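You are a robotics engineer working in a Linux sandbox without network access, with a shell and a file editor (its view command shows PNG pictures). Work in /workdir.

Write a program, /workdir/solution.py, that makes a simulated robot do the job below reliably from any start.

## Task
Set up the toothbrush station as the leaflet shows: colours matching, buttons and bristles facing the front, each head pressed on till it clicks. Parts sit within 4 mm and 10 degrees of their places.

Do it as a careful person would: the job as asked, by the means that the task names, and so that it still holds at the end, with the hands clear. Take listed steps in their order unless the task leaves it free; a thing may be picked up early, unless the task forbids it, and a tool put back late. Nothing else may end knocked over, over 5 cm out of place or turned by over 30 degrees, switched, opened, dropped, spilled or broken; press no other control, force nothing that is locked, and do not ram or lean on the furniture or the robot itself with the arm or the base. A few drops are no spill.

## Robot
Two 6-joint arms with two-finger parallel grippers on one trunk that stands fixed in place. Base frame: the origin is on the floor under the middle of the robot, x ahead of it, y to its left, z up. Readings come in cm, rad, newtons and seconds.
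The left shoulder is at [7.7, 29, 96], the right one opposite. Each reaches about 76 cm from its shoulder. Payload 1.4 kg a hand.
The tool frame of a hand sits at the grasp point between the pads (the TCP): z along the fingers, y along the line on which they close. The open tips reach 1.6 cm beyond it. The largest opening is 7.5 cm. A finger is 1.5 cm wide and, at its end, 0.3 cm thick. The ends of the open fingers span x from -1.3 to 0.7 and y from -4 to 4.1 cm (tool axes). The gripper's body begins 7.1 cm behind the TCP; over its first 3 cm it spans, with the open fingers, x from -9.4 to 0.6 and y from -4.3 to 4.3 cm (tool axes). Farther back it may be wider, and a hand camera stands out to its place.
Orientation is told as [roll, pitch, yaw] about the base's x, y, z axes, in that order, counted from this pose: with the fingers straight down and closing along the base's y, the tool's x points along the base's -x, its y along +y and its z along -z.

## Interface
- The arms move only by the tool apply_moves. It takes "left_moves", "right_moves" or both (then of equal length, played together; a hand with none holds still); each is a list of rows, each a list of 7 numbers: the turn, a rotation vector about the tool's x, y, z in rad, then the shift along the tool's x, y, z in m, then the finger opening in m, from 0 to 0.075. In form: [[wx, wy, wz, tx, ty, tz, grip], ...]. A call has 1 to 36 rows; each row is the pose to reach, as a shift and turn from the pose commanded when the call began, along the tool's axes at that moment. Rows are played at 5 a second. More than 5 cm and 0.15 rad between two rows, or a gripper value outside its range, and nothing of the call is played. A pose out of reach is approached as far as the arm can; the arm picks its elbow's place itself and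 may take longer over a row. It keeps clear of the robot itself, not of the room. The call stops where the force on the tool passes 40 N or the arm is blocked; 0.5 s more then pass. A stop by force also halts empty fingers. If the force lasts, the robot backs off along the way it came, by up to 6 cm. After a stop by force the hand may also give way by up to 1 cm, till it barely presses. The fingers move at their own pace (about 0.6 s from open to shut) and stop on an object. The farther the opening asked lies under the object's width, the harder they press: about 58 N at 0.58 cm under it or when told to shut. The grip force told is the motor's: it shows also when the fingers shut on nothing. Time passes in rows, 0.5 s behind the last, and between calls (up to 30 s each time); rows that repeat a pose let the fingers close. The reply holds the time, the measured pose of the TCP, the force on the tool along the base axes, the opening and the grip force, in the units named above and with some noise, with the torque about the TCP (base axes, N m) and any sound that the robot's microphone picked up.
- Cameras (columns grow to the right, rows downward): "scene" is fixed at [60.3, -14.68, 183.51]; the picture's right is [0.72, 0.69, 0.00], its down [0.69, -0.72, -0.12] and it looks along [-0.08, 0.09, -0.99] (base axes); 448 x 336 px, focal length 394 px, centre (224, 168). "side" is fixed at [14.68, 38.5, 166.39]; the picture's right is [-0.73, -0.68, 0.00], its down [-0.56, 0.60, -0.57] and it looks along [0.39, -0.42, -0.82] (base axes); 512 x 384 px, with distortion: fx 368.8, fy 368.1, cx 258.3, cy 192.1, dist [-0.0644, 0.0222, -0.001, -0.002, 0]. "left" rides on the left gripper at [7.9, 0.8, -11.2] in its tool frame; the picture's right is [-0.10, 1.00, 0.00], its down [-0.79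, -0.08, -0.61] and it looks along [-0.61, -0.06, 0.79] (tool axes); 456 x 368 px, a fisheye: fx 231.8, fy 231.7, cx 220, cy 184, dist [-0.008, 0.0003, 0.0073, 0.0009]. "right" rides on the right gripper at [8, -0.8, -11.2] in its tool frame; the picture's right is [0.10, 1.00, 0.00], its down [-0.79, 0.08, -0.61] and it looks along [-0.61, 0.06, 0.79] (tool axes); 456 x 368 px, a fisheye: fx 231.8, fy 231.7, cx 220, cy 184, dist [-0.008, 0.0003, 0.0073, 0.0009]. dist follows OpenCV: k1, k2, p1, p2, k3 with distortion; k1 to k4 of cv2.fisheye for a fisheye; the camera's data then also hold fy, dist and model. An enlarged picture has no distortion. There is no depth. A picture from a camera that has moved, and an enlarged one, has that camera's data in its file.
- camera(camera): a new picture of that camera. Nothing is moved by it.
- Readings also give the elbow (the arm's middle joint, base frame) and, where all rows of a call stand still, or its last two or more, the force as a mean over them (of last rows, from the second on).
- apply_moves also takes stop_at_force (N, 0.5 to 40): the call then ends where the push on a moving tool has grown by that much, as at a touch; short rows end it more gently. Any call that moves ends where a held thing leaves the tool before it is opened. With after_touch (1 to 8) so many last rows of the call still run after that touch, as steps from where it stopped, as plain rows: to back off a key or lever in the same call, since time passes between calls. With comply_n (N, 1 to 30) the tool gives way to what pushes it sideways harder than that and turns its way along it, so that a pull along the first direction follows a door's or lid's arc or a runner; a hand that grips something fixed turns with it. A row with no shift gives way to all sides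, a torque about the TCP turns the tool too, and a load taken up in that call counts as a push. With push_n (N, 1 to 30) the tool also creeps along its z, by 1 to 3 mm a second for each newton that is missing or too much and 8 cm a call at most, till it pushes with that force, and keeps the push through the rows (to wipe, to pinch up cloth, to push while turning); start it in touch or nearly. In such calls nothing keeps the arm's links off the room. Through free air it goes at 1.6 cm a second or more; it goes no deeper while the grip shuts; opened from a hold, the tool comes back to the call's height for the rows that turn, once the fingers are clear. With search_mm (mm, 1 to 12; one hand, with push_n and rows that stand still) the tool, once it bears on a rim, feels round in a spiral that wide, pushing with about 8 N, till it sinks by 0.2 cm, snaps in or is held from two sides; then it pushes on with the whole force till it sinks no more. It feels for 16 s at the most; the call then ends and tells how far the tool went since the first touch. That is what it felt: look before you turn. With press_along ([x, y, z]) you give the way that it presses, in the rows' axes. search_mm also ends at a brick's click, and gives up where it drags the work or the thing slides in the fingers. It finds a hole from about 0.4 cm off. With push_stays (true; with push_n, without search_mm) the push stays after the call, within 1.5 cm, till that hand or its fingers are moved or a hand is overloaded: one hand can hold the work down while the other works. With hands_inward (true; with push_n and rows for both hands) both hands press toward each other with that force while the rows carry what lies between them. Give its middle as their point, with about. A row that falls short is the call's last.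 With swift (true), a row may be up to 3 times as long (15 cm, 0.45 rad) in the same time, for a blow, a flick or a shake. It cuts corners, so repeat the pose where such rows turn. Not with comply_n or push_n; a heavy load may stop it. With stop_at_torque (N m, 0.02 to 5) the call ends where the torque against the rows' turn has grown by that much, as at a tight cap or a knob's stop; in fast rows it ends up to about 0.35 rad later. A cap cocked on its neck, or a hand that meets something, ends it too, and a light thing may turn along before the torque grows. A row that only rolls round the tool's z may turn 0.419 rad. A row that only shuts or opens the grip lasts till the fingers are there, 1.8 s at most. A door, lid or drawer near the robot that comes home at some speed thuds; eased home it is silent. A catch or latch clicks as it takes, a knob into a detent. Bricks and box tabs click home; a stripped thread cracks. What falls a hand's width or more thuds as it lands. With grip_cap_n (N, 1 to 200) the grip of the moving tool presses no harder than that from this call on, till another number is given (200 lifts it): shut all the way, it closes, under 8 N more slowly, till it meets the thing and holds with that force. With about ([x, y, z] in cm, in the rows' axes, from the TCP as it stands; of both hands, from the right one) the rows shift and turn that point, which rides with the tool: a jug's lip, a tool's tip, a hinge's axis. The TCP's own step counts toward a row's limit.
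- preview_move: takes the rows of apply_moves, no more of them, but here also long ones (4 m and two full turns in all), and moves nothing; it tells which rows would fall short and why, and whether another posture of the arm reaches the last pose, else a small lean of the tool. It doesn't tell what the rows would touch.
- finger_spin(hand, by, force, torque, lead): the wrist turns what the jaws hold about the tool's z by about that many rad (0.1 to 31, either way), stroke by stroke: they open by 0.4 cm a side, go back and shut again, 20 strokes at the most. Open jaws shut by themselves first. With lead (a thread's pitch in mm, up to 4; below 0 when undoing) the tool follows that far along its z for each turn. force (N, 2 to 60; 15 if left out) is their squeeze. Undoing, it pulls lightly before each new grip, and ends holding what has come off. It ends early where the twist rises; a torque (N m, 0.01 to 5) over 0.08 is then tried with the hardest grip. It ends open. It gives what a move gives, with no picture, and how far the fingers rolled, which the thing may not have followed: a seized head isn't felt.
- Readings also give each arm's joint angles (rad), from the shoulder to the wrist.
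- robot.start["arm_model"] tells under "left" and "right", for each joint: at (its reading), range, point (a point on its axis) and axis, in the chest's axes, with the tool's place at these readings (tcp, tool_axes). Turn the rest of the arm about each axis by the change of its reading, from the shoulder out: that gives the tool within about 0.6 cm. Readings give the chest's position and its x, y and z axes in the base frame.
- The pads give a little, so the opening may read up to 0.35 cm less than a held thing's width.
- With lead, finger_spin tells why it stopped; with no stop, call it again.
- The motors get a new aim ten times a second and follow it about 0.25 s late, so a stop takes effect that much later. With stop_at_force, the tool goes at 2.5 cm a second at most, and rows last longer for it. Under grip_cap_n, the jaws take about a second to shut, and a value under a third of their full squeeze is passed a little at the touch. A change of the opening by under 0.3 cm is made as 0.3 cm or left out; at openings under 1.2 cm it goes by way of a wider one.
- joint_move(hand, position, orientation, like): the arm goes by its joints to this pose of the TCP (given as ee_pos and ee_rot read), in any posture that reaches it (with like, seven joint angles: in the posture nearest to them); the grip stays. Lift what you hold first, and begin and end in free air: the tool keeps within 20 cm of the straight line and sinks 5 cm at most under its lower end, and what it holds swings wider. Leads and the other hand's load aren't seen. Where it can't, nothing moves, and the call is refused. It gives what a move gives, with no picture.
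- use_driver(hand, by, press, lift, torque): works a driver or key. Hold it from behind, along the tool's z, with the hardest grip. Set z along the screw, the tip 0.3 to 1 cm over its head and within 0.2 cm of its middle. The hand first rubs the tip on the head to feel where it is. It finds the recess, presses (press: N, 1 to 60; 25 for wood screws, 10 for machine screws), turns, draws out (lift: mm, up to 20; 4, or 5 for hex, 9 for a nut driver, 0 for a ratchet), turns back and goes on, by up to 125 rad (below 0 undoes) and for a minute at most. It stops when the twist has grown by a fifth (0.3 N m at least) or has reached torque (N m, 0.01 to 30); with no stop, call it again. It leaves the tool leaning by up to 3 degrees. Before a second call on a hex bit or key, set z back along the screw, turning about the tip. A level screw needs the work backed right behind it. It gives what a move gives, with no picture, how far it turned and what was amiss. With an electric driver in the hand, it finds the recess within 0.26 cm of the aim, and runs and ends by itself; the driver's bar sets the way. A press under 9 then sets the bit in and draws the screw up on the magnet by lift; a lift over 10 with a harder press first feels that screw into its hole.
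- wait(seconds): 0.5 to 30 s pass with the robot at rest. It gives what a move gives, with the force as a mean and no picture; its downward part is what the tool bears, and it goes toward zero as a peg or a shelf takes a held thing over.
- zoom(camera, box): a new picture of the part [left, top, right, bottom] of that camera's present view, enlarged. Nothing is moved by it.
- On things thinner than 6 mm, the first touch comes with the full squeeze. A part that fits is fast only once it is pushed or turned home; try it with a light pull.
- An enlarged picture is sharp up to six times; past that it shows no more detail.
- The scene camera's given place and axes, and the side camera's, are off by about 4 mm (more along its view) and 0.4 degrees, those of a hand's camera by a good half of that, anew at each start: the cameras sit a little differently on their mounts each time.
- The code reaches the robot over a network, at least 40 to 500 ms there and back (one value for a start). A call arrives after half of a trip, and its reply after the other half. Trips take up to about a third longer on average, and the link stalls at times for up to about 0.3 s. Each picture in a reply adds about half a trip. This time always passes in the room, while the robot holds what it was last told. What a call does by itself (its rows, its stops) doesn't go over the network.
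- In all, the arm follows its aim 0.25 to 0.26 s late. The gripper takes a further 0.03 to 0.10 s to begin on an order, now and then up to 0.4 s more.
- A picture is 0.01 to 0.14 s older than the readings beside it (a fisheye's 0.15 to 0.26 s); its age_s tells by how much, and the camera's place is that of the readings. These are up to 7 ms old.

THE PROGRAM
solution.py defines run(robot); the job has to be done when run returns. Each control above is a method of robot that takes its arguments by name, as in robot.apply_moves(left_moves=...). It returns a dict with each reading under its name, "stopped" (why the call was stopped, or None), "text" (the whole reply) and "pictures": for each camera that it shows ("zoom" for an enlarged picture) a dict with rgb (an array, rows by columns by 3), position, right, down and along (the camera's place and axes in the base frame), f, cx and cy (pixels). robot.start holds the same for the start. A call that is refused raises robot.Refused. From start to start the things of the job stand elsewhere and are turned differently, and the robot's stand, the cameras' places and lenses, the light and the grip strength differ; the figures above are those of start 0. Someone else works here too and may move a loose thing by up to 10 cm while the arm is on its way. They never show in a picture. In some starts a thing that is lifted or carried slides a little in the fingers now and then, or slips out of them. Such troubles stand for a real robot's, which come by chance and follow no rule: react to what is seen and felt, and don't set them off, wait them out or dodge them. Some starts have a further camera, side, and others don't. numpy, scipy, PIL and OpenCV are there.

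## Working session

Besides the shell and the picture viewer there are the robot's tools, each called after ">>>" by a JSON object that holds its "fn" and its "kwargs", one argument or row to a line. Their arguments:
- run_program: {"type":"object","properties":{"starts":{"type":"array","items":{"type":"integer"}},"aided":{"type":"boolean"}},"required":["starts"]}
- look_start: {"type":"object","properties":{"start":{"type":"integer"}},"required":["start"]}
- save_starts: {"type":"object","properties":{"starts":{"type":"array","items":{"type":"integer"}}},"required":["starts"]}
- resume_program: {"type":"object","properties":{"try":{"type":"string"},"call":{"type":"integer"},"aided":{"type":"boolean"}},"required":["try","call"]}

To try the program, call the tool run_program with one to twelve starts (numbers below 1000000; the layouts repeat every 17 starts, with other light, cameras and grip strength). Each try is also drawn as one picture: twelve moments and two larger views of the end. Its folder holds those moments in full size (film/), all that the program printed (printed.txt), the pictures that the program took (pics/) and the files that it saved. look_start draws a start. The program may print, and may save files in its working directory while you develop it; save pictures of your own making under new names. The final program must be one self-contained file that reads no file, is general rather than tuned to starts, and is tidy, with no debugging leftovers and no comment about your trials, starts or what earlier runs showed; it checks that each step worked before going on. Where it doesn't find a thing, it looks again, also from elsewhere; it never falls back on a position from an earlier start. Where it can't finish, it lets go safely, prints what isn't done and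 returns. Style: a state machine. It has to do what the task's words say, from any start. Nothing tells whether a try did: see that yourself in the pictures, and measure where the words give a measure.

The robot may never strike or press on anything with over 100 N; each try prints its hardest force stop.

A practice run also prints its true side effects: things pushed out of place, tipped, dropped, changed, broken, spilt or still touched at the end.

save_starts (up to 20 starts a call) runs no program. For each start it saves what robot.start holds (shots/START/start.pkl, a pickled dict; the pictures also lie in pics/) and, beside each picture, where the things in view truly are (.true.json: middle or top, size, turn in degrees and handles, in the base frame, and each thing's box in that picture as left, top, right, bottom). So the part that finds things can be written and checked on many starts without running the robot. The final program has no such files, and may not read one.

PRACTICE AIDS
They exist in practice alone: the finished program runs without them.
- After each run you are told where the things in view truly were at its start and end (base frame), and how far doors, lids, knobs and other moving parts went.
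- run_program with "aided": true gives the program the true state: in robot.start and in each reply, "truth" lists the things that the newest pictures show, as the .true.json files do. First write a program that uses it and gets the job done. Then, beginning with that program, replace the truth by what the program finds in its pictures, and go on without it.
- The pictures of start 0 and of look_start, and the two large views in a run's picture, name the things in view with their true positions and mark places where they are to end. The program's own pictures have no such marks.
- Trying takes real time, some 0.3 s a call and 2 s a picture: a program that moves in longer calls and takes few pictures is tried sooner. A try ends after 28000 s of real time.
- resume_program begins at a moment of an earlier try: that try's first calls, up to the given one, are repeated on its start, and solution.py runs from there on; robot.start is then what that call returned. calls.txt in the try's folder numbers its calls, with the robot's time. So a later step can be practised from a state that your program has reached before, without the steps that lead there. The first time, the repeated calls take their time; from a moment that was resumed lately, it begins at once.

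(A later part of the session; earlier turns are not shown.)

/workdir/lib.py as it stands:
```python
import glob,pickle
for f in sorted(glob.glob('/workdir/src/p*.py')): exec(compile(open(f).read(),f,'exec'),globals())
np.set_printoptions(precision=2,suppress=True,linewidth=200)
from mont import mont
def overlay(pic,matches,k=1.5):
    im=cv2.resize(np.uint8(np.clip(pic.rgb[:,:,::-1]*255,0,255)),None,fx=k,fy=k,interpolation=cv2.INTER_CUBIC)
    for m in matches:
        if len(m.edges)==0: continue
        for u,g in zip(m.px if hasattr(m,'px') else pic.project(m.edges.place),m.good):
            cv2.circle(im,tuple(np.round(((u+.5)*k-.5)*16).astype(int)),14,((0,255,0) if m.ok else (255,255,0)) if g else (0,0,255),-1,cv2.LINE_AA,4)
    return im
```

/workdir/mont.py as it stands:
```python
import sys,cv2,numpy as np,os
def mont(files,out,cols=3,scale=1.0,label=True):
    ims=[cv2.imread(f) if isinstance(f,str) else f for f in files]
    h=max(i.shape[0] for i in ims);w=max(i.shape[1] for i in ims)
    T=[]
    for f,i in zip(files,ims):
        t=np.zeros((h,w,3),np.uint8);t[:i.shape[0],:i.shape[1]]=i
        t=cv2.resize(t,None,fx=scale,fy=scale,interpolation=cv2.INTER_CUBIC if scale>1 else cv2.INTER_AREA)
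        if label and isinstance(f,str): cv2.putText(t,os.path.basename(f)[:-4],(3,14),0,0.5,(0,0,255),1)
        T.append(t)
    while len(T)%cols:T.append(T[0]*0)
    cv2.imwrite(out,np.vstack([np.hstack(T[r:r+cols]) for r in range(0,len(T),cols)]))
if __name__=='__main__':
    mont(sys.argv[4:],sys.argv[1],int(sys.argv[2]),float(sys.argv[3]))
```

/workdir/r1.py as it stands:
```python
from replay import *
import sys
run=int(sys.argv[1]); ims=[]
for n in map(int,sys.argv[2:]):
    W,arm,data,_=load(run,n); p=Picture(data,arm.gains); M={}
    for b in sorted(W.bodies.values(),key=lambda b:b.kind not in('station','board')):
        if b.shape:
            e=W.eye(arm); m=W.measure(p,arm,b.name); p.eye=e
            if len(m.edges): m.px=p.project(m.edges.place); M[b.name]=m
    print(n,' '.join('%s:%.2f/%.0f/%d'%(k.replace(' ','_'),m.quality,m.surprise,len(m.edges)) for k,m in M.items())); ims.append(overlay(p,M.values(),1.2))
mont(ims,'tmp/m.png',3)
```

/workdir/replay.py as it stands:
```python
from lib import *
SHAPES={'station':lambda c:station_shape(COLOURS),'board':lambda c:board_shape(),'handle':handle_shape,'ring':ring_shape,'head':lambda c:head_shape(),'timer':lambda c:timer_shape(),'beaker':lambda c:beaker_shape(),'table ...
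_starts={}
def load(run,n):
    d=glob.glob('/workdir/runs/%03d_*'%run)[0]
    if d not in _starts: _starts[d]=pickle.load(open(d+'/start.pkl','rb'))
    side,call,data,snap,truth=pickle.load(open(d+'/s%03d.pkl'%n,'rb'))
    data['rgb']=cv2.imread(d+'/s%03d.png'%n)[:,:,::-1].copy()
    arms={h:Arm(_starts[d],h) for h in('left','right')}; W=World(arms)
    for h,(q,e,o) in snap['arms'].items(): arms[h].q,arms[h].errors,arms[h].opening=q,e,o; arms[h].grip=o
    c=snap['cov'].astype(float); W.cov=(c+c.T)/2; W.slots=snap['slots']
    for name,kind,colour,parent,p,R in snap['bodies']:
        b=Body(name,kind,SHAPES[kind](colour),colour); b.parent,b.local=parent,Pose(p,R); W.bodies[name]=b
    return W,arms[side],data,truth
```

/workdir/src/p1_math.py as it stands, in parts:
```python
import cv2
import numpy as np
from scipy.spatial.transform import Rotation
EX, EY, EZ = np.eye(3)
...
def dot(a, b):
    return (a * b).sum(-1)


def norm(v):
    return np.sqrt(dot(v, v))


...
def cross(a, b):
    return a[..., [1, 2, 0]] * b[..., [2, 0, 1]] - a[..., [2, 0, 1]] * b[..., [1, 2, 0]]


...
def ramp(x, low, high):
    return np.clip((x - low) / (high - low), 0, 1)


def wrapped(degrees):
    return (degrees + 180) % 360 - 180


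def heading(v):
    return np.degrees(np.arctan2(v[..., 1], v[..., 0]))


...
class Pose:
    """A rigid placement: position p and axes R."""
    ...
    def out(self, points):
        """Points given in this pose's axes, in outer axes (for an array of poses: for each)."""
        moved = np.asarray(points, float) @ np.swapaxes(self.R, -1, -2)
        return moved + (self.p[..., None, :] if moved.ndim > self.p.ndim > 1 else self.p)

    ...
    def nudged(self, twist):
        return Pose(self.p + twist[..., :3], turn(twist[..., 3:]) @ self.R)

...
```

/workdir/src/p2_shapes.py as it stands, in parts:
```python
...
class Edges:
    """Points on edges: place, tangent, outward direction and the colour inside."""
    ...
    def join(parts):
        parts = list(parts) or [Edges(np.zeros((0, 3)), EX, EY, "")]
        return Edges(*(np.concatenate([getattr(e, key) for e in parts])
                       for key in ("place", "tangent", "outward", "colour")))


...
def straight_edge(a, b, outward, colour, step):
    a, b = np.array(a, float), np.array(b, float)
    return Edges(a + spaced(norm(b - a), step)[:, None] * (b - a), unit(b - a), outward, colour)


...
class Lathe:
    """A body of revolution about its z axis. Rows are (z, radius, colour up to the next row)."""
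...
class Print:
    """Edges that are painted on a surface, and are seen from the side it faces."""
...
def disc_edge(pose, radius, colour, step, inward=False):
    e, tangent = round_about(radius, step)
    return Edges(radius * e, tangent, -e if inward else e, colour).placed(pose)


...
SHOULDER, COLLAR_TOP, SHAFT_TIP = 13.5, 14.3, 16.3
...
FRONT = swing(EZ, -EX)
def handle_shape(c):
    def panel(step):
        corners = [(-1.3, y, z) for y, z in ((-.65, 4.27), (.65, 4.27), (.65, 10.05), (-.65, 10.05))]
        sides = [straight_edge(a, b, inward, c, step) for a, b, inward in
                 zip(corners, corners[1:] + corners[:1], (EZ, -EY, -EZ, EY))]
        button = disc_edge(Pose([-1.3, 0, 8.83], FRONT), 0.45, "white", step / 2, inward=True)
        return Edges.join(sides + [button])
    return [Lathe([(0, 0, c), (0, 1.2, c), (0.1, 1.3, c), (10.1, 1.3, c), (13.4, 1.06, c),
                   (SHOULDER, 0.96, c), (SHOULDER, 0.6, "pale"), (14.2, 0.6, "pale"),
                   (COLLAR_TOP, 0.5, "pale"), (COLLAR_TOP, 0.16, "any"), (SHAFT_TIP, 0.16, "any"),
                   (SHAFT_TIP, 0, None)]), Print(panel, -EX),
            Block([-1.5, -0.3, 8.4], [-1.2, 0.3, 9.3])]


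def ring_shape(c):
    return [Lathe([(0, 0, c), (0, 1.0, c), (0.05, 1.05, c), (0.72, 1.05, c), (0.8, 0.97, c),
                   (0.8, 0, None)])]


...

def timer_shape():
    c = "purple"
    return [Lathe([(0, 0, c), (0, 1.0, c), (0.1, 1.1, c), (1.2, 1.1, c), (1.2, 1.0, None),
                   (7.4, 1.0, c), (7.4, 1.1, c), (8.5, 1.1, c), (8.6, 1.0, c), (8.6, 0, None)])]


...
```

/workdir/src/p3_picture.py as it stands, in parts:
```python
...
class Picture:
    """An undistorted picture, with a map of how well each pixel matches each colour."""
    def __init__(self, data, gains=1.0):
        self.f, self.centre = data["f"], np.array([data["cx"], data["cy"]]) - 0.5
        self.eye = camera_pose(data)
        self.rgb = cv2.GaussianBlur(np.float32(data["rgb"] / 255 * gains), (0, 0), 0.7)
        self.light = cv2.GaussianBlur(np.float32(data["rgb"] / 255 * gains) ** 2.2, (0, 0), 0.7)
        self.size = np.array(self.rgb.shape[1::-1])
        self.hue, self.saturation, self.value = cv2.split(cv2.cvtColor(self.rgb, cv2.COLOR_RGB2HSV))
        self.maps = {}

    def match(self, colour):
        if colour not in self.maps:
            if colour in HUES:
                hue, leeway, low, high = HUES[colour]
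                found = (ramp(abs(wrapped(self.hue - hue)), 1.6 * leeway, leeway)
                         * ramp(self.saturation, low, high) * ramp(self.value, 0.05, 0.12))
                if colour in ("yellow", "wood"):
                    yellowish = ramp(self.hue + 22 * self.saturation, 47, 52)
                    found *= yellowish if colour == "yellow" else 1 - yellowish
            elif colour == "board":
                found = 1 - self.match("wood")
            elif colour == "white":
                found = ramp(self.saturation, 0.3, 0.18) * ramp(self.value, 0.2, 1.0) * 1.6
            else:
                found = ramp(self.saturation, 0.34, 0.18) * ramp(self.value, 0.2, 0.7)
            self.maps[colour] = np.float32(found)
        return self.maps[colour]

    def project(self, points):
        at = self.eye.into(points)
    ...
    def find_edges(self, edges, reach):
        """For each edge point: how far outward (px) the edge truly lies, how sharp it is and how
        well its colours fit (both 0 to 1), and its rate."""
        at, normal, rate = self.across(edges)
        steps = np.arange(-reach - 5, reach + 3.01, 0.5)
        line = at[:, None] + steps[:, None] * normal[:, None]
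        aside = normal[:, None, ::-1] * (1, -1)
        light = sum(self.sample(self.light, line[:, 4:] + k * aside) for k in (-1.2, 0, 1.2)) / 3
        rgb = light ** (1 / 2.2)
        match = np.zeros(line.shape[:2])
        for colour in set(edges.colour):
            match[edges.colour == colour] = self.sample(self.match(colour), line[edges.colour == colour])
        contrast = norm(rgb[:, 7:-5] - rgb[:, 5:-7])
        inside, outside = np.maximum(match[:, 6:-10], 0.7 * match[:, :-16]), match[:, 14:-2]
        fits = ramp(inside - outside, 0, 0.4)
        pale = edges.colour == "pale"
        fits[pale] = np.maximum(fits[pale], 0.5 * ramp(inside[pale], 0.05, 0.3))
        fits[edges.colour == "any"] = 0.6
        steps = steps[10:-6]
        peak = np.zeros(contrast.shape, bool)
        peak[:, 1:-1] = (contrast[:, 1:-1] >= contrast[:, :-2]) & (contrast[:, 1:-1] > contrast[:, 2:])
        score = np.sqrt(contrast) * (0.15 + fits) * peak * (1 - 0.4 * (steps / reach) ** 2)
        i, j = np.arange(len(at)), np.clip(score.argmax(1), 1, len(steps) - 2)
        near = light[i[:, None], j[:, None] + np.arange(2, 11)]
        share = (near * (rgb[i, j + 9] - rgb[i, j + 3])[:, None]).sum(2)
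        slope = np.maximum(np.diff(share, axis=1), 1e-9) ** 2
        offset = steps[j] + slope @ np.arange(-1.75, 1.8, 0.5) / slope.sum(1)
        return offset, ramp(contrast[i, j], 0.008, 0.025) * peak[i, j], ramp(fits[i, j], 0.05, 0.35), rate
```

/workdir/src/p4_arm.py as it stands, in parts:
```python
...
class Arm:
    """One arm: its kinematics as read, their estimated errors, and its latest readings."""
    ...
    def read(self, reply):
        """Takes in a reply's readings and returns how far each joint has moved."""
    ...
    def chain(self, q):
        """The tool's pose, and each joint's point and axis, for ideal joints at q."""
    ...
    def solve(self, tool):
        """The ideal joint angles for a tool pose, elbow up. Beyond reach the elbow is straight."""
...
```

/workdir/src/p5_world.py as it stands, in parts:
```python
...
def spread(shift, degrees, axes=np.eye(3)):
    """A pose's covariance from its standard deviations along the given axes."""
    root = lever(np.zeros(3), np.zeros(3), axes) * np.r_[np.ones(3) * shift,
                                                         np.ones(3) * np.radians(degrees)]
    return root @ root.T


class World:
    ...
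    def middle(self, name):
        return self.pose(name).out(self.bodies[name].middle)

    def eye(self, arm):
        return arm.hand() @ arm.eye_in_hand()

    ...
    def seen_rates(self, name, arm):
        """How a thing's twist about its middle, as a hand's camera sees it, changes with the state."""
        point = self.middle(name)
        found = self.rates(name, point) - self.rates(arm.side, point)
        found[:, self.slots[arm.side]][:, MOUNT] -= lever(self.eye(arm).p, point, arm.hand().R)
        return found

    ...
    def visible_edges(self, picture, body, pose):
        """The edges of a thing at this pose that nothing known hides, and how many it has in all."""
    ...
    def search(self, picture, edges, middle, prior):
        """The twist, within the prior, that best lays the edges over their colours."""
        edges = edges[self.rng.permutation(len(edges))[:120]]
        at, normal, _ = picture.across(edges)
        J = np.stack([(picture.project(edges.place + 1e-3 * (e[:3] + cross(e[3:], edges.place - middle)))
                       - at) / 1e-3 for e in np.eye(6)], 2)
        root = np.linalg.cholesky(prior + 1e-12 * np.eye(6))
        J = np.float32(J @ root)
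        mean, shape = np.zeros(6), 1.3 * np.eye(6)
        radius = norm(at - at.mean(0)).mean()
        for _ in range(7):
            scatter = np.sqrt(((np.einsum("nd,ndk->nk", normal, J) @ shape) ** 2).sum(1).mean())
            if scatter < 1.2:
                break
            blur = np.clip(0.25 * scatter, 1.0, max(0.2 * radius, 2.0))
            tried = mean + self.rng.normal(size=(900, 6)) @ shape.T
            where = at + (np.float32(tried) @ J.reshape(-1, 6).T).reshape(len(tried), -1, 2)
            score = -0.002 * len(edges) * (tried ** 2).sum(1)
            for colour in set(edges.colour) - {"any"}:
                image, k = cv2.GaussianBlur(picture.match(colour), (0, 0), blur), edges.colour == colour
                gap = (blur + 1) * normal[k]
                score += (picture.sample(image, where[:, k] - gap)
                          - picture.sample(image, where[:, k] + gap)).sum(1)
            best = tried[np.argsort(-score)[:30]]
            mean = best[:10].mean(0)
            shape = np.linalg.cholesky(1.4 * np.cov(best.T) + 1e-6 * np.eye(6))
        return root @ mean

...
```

View /workdir/tmp/m.png

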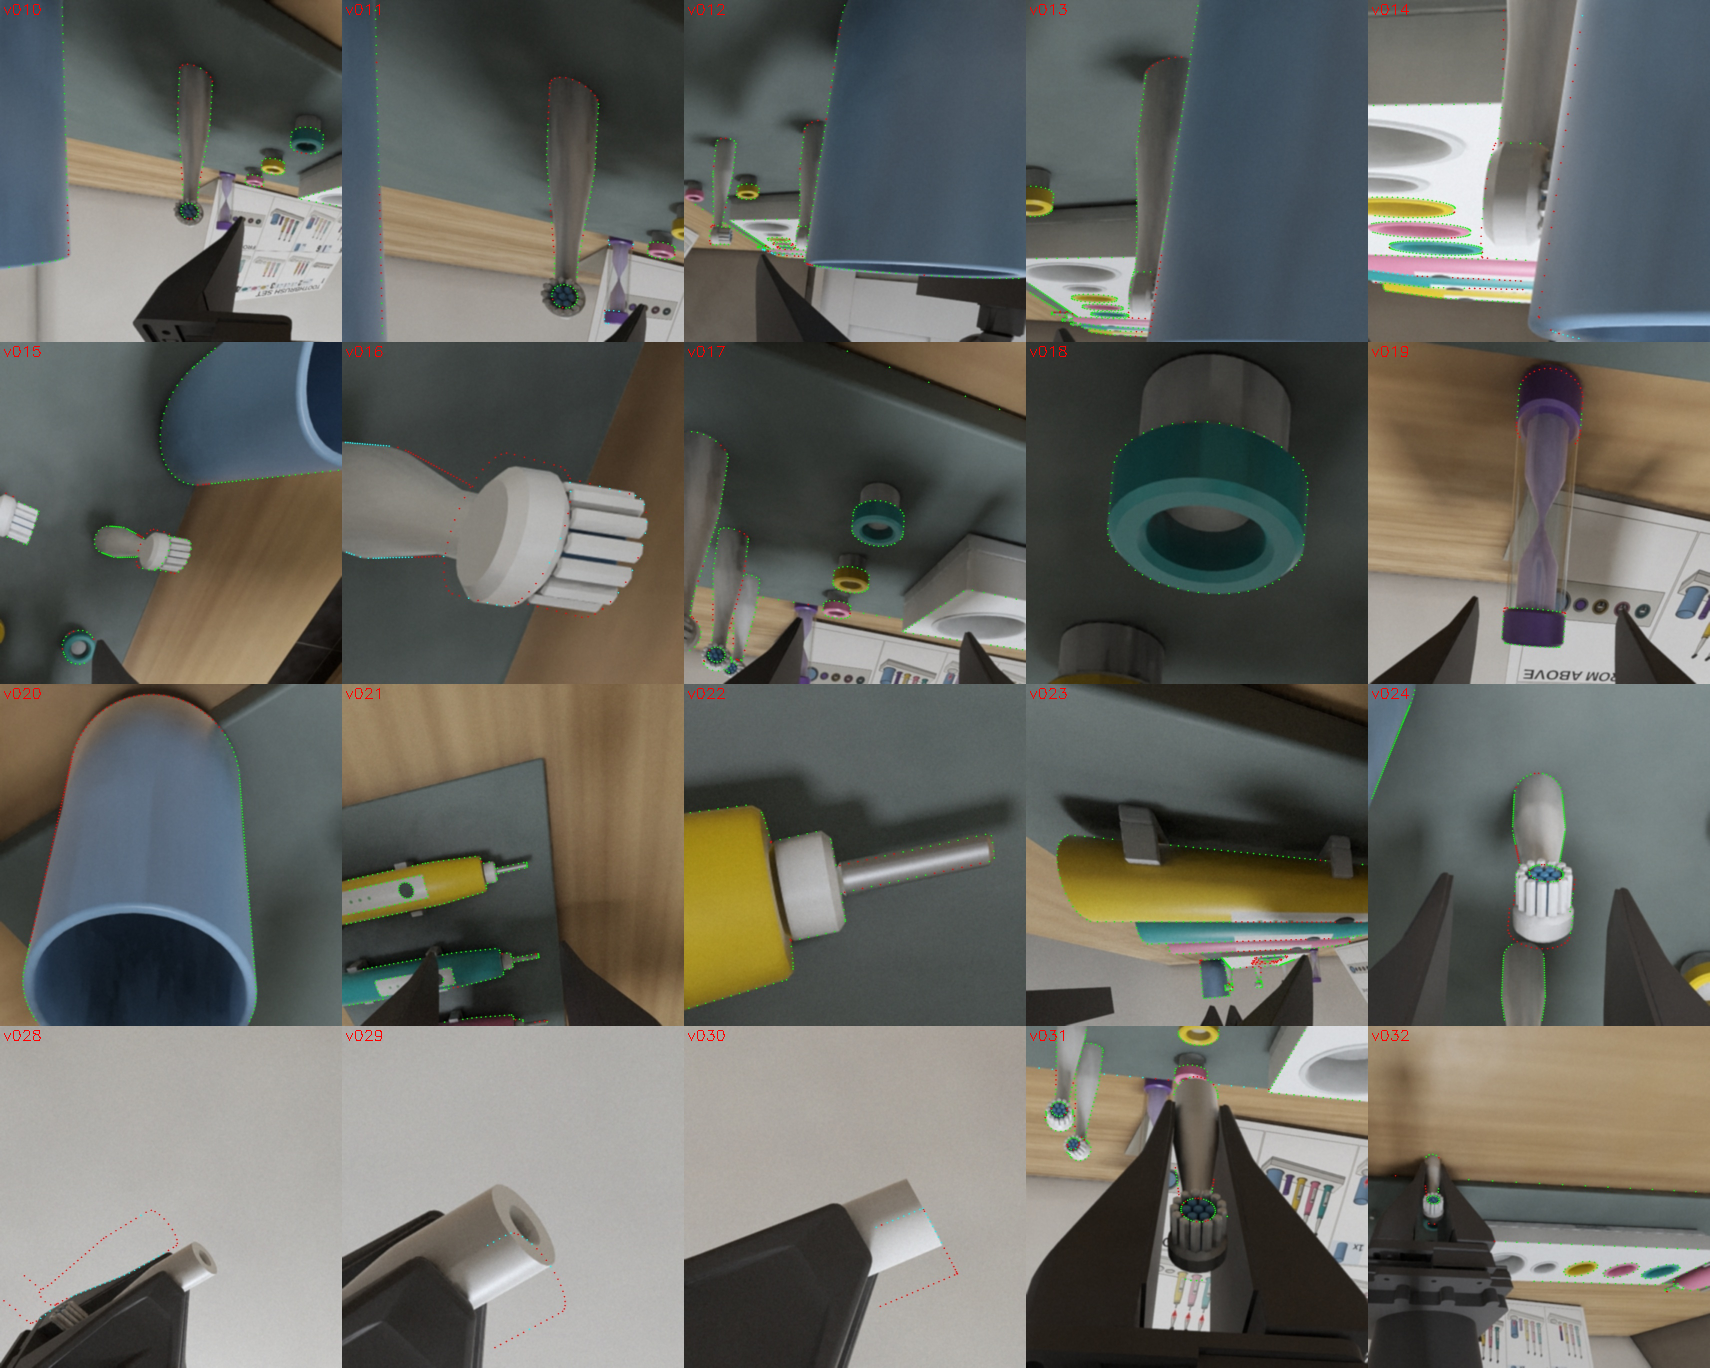

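```bash
cd /workdir && cat > k1.py <<'EOF'
from replay import *
import sys
d=glob.glob('runs/%03d_*'%int(sys.argv[1]))[0]; F=pickle.load(open(d+'/forces.pkl','rb')); s=pickle.load(open(d+'/start.pkl','rb')); A={h:Arm(s,h) for h in('left','right')}
E=[];T=[]
for call,h,cmd,q,f,mf,t,stop in F:
    if stop or call>75: continue
    a=A[h]; tool,pts,ax=a.chain(q); J=np.c_[cross(ax,tool.p-pts)/100,ax]
    tau=-J@np.r_[mf if mf is not None else f,t]; E.append(cmd-q); T.append(tau)
    if call>=67: print(call,np.degrees(cmd-q),tau,mf)
E=np.array(E);T=np.array(T)
for j in range(6):
    k=np.polyfit(E[:,j],T[:,j],1); k2=np.polyfit(E[:-7,j],T[:-7,j],1); print(j,k,k2,np.std(T[:,j]-np.polyval(k,E[:,j])),np.degrees(np.std(E[:-7,j])))
EOF
python3 k1.py 13; python3 - <<'EOF'
import sys; sys.path.insert(0,'/workdir')
import os; os.chdir('/workdir')
from mont import mont
R='runs/013_start9/'
mont([R+'s011.png',R+'s016.png',R+'s029.png',R+'s027.png',R+'s022.png',R+'s018.png'],'tmp/m.png',3,1.25)
EOF
```

```text
67 [-0.01  0.05  0.04 -0.4  -0.22 -0.27] [-0.15  0.28  0.42  0.2   0.08 -0.02] None
68 [-0.13 -0.41  0.08  0.61  0.28 -0.33] [ 0.05 -0.03  0.35  0.3  -0.03 -0.  ] None
69 [-0.06  0.29  0.28 -1.   -0.42 -0.14] [ 0.24  2.47  1.77  0.13 -0.1   0.01] None
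70 [-0.01  0.19  0.49 -0.52  0.03 -0.01] [-0.08  2.12  0.99 -0.34  0.08  0.03] [-0.35, 0.08, 7.45]
71 [ 0.07  0.53  0.61 -0.58  0.17  0.08] [ 0.22  4.74  2.87 -0.17  0.09  0.01] [1.53, -0.16, 15.16]
72 [-0.13  0.83  0.72 -0.79  0.17  0.1 ] [ 0.35  6.66  4.33 -0.    0.04  0.04] [3.15, -0.16, 20.72]
74 [-0.01  1.36  0.49 -0.71  0.35  0.12] [ 0.35  9.26  5.85 -0.11  0.14  0.05] [3.8, 0.03, 29.21]
75 [-0.09  1.5   0.82 -1.16  0.47  0.05] [ 0.69 10.26  6.41 -0.19 -0.    0.07] [4.56, -0.8, 32.5]
0 [13.63  0.04] [20.67  0.  ] 0.22556006406429432 0.12593981692680578
1 [245.15   0.  ] [ 8.39 -0.06] 1.6045167004368612 0.2899802851743267
2 [200.83   0.51] [35.07 -0.07] 1.0863500808347608 0.23283966914382026
3 [-6.   -0.13] [-7.67 -0.14] 0.29910902740180356 0.7304915477521385
4 [3.61 0.01] [3.22 0.01] 0.09396341178176061 0.468754140546546
5 [2.65 0.  ] [ 2.68 -0.  ] 0.04804969260211532 0.5617631476267714
```

View /workdir/tmp/m.png

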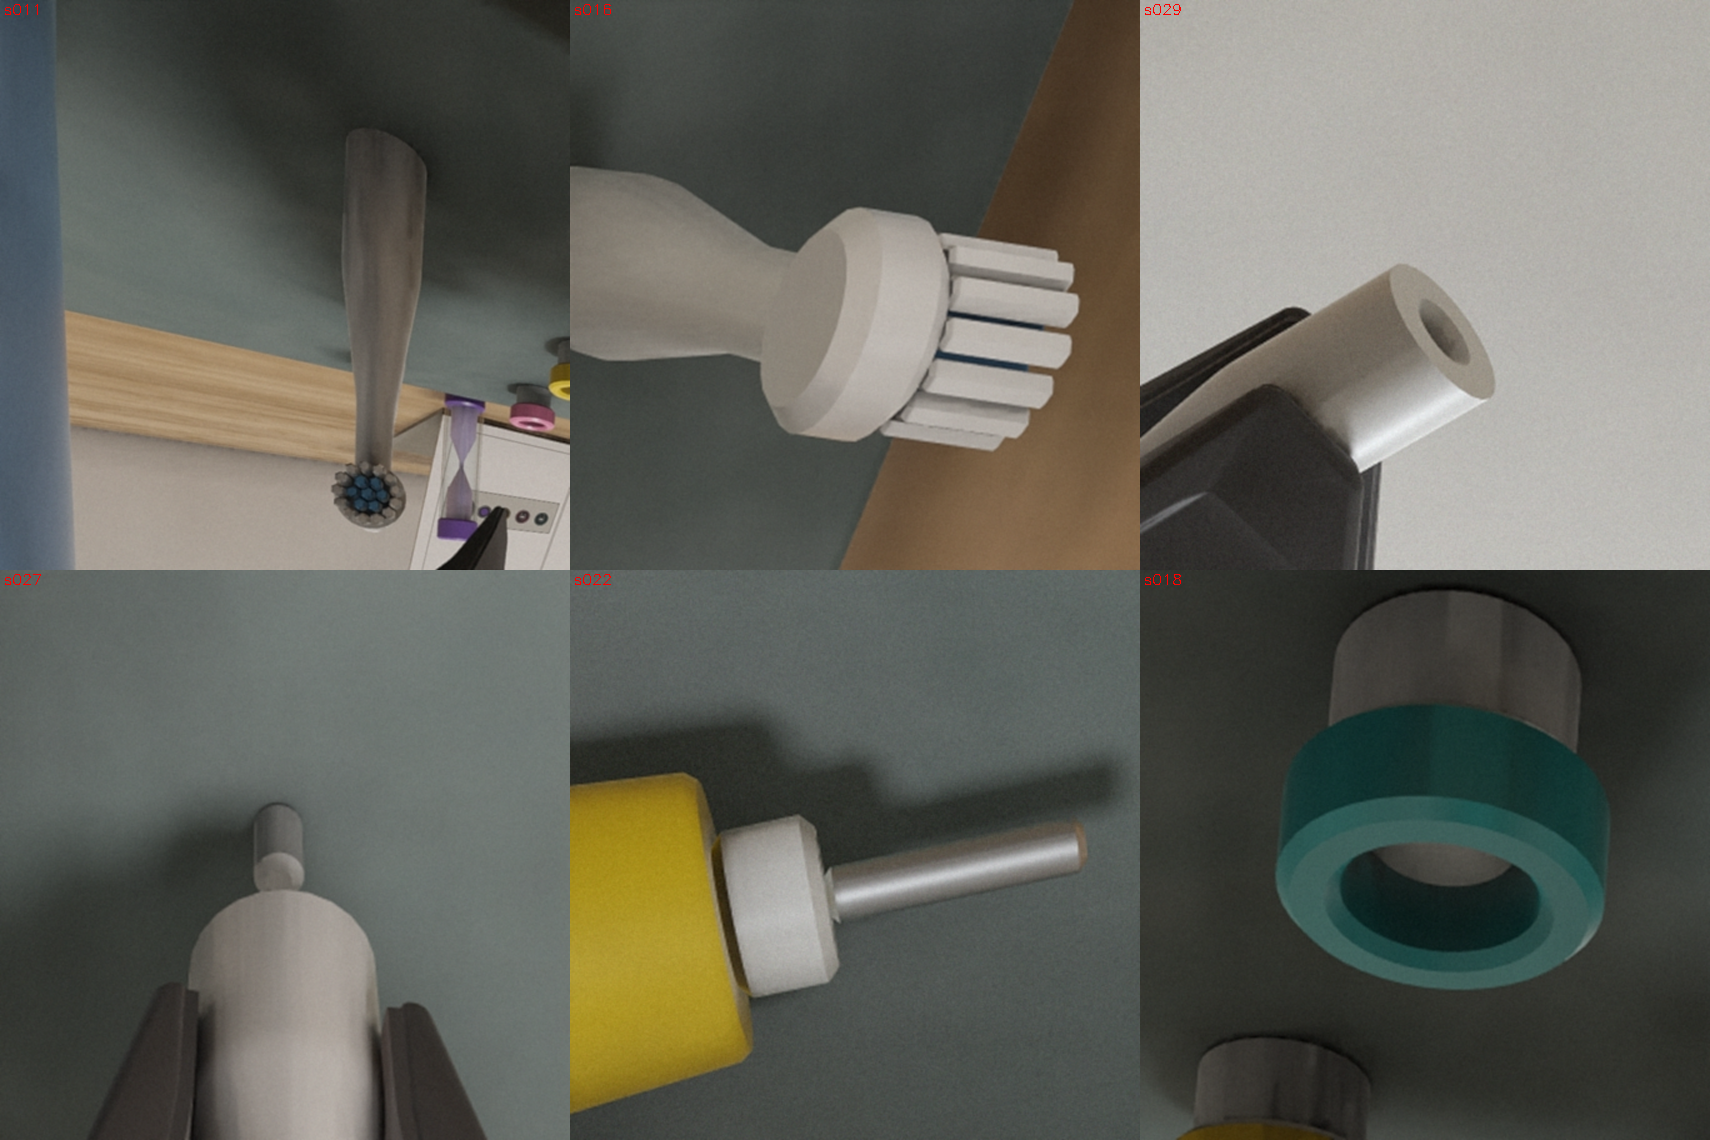

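```bash
cd /workdir
python3 - <<'EOF'
s=open('src/p3_picture.py').read()
s=s.replace('''        self.maps = {}

''','''        self.maps = {}
        self.grain = np.median(norm(self.rgb[::4, 1:] - self.rgb[::4, :-1]))

    @functools.cached_property
    def edge_distances(self):
        """For each of eight directions: how far each pixel is from an edge that faces that way."""
        smooth = cv2.GaussianBlur(self.rgb, (0, 0), 1.0)
        slopes = np.stack([cv2.Sobel(smooth, cv2.CV_32F, k, 1 - k) for k in (1, 0)], -1)
        dx, dy = np.take_along_axis(slopes, dot(slopes, slopes).argmax(2)[..., None, None], 2)[:, :, 0].T
        least = 1000 * max(0.025, 6 * self.grain)
        edges = cv2.Canny(np.int16(1000 * dx.T), np.int16(1000 * dy.T), least, 1.6 * least, L2gradient=True)
        facing = np.degrees(2 * np.arctan2(dy.T, dx.T))
        return np.stack([cv2.distanceTransform(np.uint8((edges == 0) | (abs(wrapped(facing - 45 * k)) > 42)),
                                               cv2.DIST_L2, 3) for k in range(8)])

    def edge_distance(self, pixels, normals):
        facing = np.round(heading(normals) / 22.5).astype(int) % 8
        x, y = np.moveaxis(np.int32(np.clip(pixels + 0.5, 0, self.size - 1)), -1, 0)
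        return self.edge_distances[facing, y, x]

''')
s=s.replace('''            else:
                found = ramp(self.saturation, 0.34, 0.18) * ramp(self.value, 0.2, 0.7)
''','''            elif colour == "pale":
                found = ramp(self.saturation, 0.36, 0.22) * np.interp(self.value, (0.1, 0.25, 0.7), (0, 0.3, 0.8))
            else:
                found = np.ones_like(self.value)
''')
s=s.replace('''        pale = edges.colour == "pale"
        fits[pale] = np.maximum(fits[pale], 0.5 * ramp(inside[pale], 0.05, 0.3))
        fits[edges.colour == "any"] = 0.6
''','''        plain = np.isin(edges.colour, ("pale", "any"))
        fits[plain] = np.maximum(fits[plain], 0.6 * ramp(inside[plain], 0, 0.2))
''')
s=s.replace("        return offset, ramp(contrast[i, j], 0.008, 0.025) * peak[i, j], ramp(fits[i, j], 0.05, 0.35), rate",
"""        sharp = ramp(contrast[i, j] / max(self.grain, 0.003), 1.5, 4.5) * peak[i, j]
        return offset, sharp, ramp(fits[i, j], 0.05, 0.35), rate""")
open('src/p3_picture.py','w').write(s)
s=open('src/p1_math.py').read()
s=s.replace("import cv2\n","import functools\n\nimport cv2\n",1)
open('src/p1_math.py','w').write(s)
s=open('src/p5_world.py').read()
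s=s.replace('''            score = -0.002 * len(edges) * (tried ** 2).sum(1)
''','''            score = 0.5 * ramp(picture.edge_distance(where, normal), 2 * blur + 0.5, 0).sum(1)
            score -= 0.002 * len(edges) * (tried ** 2).sum(1)
''')
open('src/p5_world.py','w').write(s)
s=open('src/p2_shapes.py').read()
a=s.index('def ring_shape'); b=s.index('def timer_shape')
s=s[:a]+'''def ring_shape(c, P=(1.02, 0.08, 0.8)):
    r, k, h = P
    return [Lathe([(0, 0, c), (0, r - k, c), (k, r, c), (h - k, r, c), (h, r - k, c), (h, 0, None)])]


def head_shape(P=(0.7, 2.2, 0.33, 5.4, 6.6, 0.68, 0.3, 0.3, 1.1, 0.6, 0.36)):
    r, z1, r2, z2, zc, rd, back, front, tip, rb, rt = P

    def tuft(step):
        return disc_edge(Pose([-tip, 0, zc], FRONT), rt, "tuft", step / 2)
    return [Lathe([(0, 0, "pale"), (0, r, "pale"), (z1, r, "pale"), (z2, r2, "pale"),
                   (6.1, r2, None), (6.1, 0, None)]),
            Lathe([(-back, 0, "pale"), (-back, rd - 0.15, "pale"), (-back + 0.15, rd, "pale"), (front, rd, None),
                   (front, rb, "pale"), (tip, rb, None), (tip, 0, None)], Pose([0, 0, zc], FRONT)),
            Print(tuft, -EX)]


'''+s[b:]
s=s.replace('(COLLAR_TOP, 0.16, "any"), (SHAFT_TIP, 0.16, "any"),','(COLLAR_TOP, 0.185, "any"), (SHAFT_TIP, 0.185, "any"),')
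open('src/p2_shapes.py','w').write(s)
EOF
python3 r1.py 13 11 16 24 28 29 30 ; cp tmp/m.png tmp/m1.png; python3 r1.py 12 34 35 36 37 38 39; python3 mont.py tmp/m2.png 1 0.8 tmp/m1.png tmp/m.png
```

```text
11 pink_ring:0.95/2/20 head_0:0.91/2/102 timer:0.85/1/13 beaker:0.61/2/41
16 head_0:0.52/1/147
24 head_0:0.83/2/163 head_1:1.00/1/64 beaker:1.00/1/58
28 head_0:1.00/1/20
29 head_0:1.00/1/50
30 head_0:0.97/2/38
34 pink_ring:1.00/0/15 head_0:0.70/2/122 head_1:0.80/2/135 head_2:0.81/2/48
35 board:0.77/1/13 head_0:0.92/3/25 head_1:0.60/2/52 timer:1.00/0/17
36 yellow_handle:0.97/2/38 yellow_ring:0.61/1/41 head_1:0.86/2/63
37 board:1.00/1/35 yellow_handle:0.97/1/31 yellow_ring:0.66/2/38 head_0:0.89/2/53 head_1:0.07/1/29 head_2:0.95/1/37 timer:1.00/2/17 beaker:0.91/2/23
38 yellow_handle:1.00/0/22 yellow_ring:0.72/1/39 head_1:0.66/3/70
39 board:1.00/1/37 yellow_handle:1.00/1/35 yellow_ring:0.65/1/40 head_0:0.90/2/59 head_1:0.27/8/30 head_2:0.93/1/41 timer:1.00/1/13 beaker:0.91/1/22
```

View /workdir/tmp/m2.png

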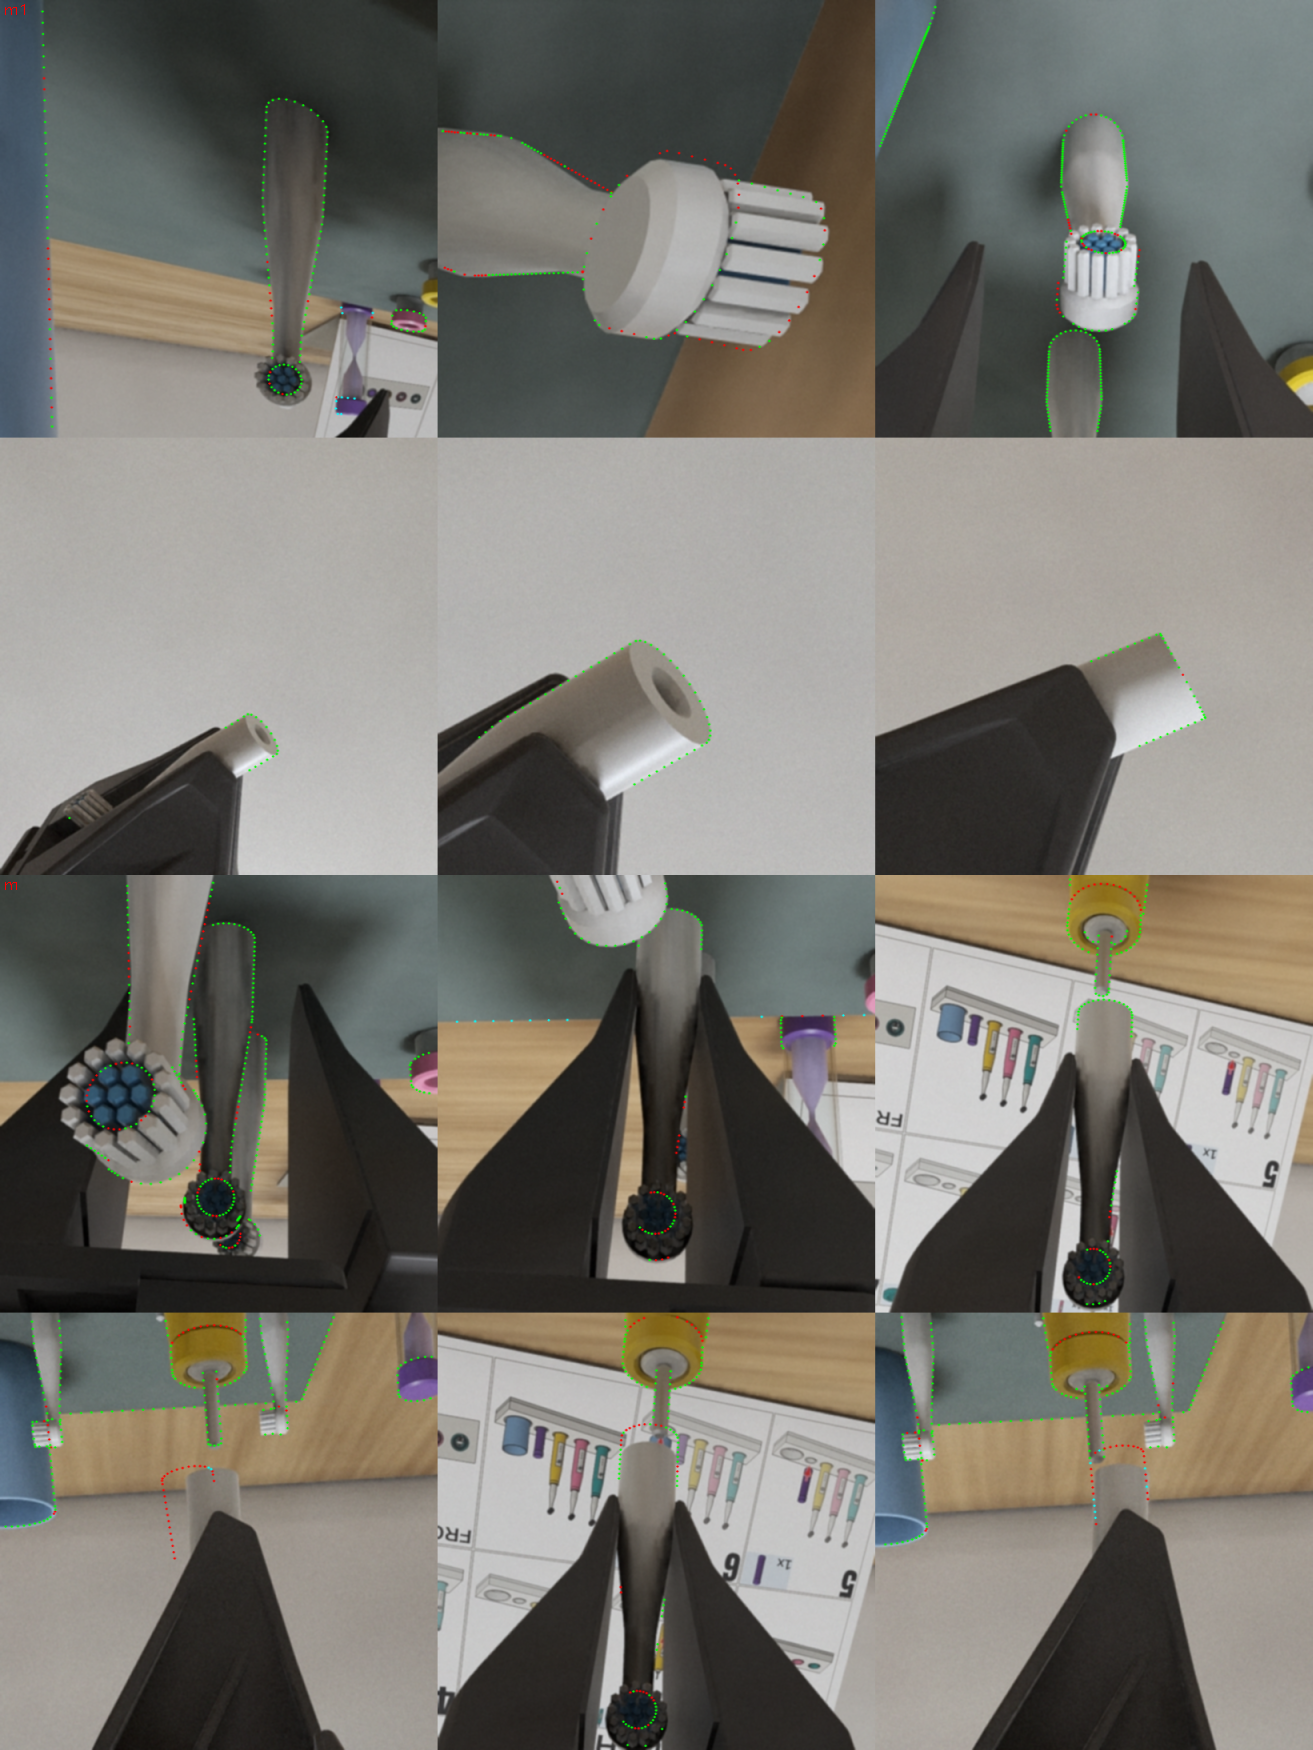

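```bash
cd /workdir && cat > f1.py <<'EOF'
from replay import *
import sys
def fit(make,P,views,steps,free=None):
    D=[]
    for run,n,name in views:
        W,arm,data,_=load(run,n); p=Picture(data,arm.gains); p.eye=W.eye(arm); b=W.bodies[name]; A=W.seen_rates(name,arm)
        prior=A@W.cov@A.T+spread(.03,1.); m=W.match(p,b,W.pose(name),prior)
        D.append([W,p,b,m.middle@Pose(-b.middle),prior])
    def cost(P,refit=False):
        tot=0
        for d in D:
            W,p,b,pose,prior=d; b.shape=make(b.colour,P); b.solids=[x for x in b.shape if x.solid]
            for it in range(2):
                e,_=W.visible_edges(p,b,pose); o,sh,fi,rate=p.find_edges(e,5); mid=pose.out(b.middle); J=np.c_[rate,cross(e.place-mid,rate)]; x=np.zeros(6)
                for g in (4,2,1.5):
                    w=sh*fi/(1+((o-J@x)/g)**2); x=np.linalg.solve((J.T*w)@J+np.linalg.inv(prior),(J.T*w)@o)
                if not refit: break
                pose=d[3]=(pose@Pose(b.middle)).nudged(x)@Pose(-b.middle)
            r=o-J@x; tot+=np.mean(np.where(sh*fi>.3,np.log1p((r/.7)**2),3))
        return tot/len(D)
    P=np.array(P,float); best=cost(P,True); print(best,P)
    for st in steps:
        for i in free or range(len(P)):
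            for sg in(1,-1):
                while True:
                    Q=P.copy(); Q[i]+=sg*st*(4 if P[i]>2 and i in BIG else 1); c=cost(Q)
                    if c<best: best,P=c,Q
                    else: break
        best=cost(P,True); print('%.3f'%best,P.round(3).tolist())
BIG=(1,3)
fit(lambda c,P:head_shape(P),(0.7, 2.2, 0.33, 5.4, 6.6, 0.66, 0.3, 0.3, 1.1, 0.6, 0.36),[(13,n,'head 0') for n in(11,15,16,24,25,26,29,30,31)]+[(12,33,'head 1'),(12,34,'head 0'),(12,32,'head 1'),(13,17,'head 0')],(.04,.02,.01,.01))
fit(ring_shape,(1.02,.08,.8),[(13,18,'teal ring'),(12,22,'teal ring'),(12,23,'teal ring'),(12,22,'yellow ring'),(12,27,'yellow ring'),(11,28,'teal ring'),(11,28,'yellow ring')],(.02,.01,.005))
def hs(c,P):
    r,k,z1,r2,rc,rs,pw,p0,p1,px,bz,br,bx=P
    def panel(step):
        corners=[(-px,y,z) for y,z in((-pw,p0),(pw,p0),(pw,p1),(-pw,p1))]
        return Edges.join([straight_edge(a,b,i,c,step) for a,b,i in zip(corners,corners[1:]+corners[:1],(EZ,-EY,-EZ,EY))]+[disc_edge(Pose([-bx,0,bz],FRONT),br,'white',step/2,True)])
    return [Lathe([(0,0,c),(0,r-k,c),(k,r,c),(z1,r,c),(13.4,r2,c),(13.5,r2-.1,c),(13.5,rc,'pale'),(14.2,rc,'pale'),(14.3,rc-.1,'pale'),(14.3,rs,'any'),(16.3,rs,'any'),(16.3,0,None)]),Print(panel,-EX)]
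BIG=(2,)
fit(hs,(1.3,.1,10.1,1.06,.6,.185,.68,4.25,10.08,1.3,8.83,.45,1.3),[(13,21,'yellow handle'),(13,22,'yellow handle'),(13,23,'yellow handle'),(11,11,'yellow handle'),(11,12,'yellow handle'),(11,15,'yellow handle'),(11,17,'yellow handle'),(11,26,'yellow handle'),(11,27,'yellow handle'),(12,27,'yellow handle'),(12,28,'yellow handle'),(11,11,'teal handle')],(.04,.02,.01))
EOF
time python3 f1.py
```

```text
0.8800984100185504 [0.7  2.2  0.33 5.4  6.6  0.66 0.3  0.3  1.1  0.6  0.36]
0.772 [0.7, 2.04, 0.29, 5.4, 6.56, 0.66, 0.3, 0.22, 1.06, 0.6, 0.36]
0.635 [0.72, 2.04, 0.27, 5.4, 6.54, 0.66, 0.32, 0.2, 1.12, 0.6, 0.38]
0.611 [0.72, 2.12, 0.27, 5.36, 6.53, 0.66, 0.33, 0.2, 1.12, 0.6, 0.39]
0.610 [0.72, 2.12, 0.27, 5.36, 6.52, 0.66, 0.33, 0.2, 1.12, 0.6, 0.39]
1.086676758013281 [1.02 0.08 0.8 ]
0.890 [1.02, 0.12, 0.8]
0.866 [1.02, 0.12, 0.8]
0.849 [1.02, 0.12, 0.785]
0.6420356804960602 [ 1.3   0.1  10.1   1.06  0.6   0.18  0.68  4.25 10.08  1.3   8.83  0.45  1.3 ]
0.518 [1.3, 0.14, 10.58, 1.06, 0.6, 0.185, 0.64, 4.21, 10.04, 1.26, 8.83, 0.45, 1.3]
0.502 [1.3, 0.16, 10.58, 1.06, 0.6, 0.205, 0.66, 4.21, 10.04, 1.22, 8.83, 0.47, 1.32]
0.473 [1.3, 0.13, 10.66, 1.06, 0.61, 0.195, 0.65, 4.22, 10.04, 1.23, 8.82, 0.46, 1.32]
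real	0m23.994s
user	0m28.491s
sys	0m0.495s
```

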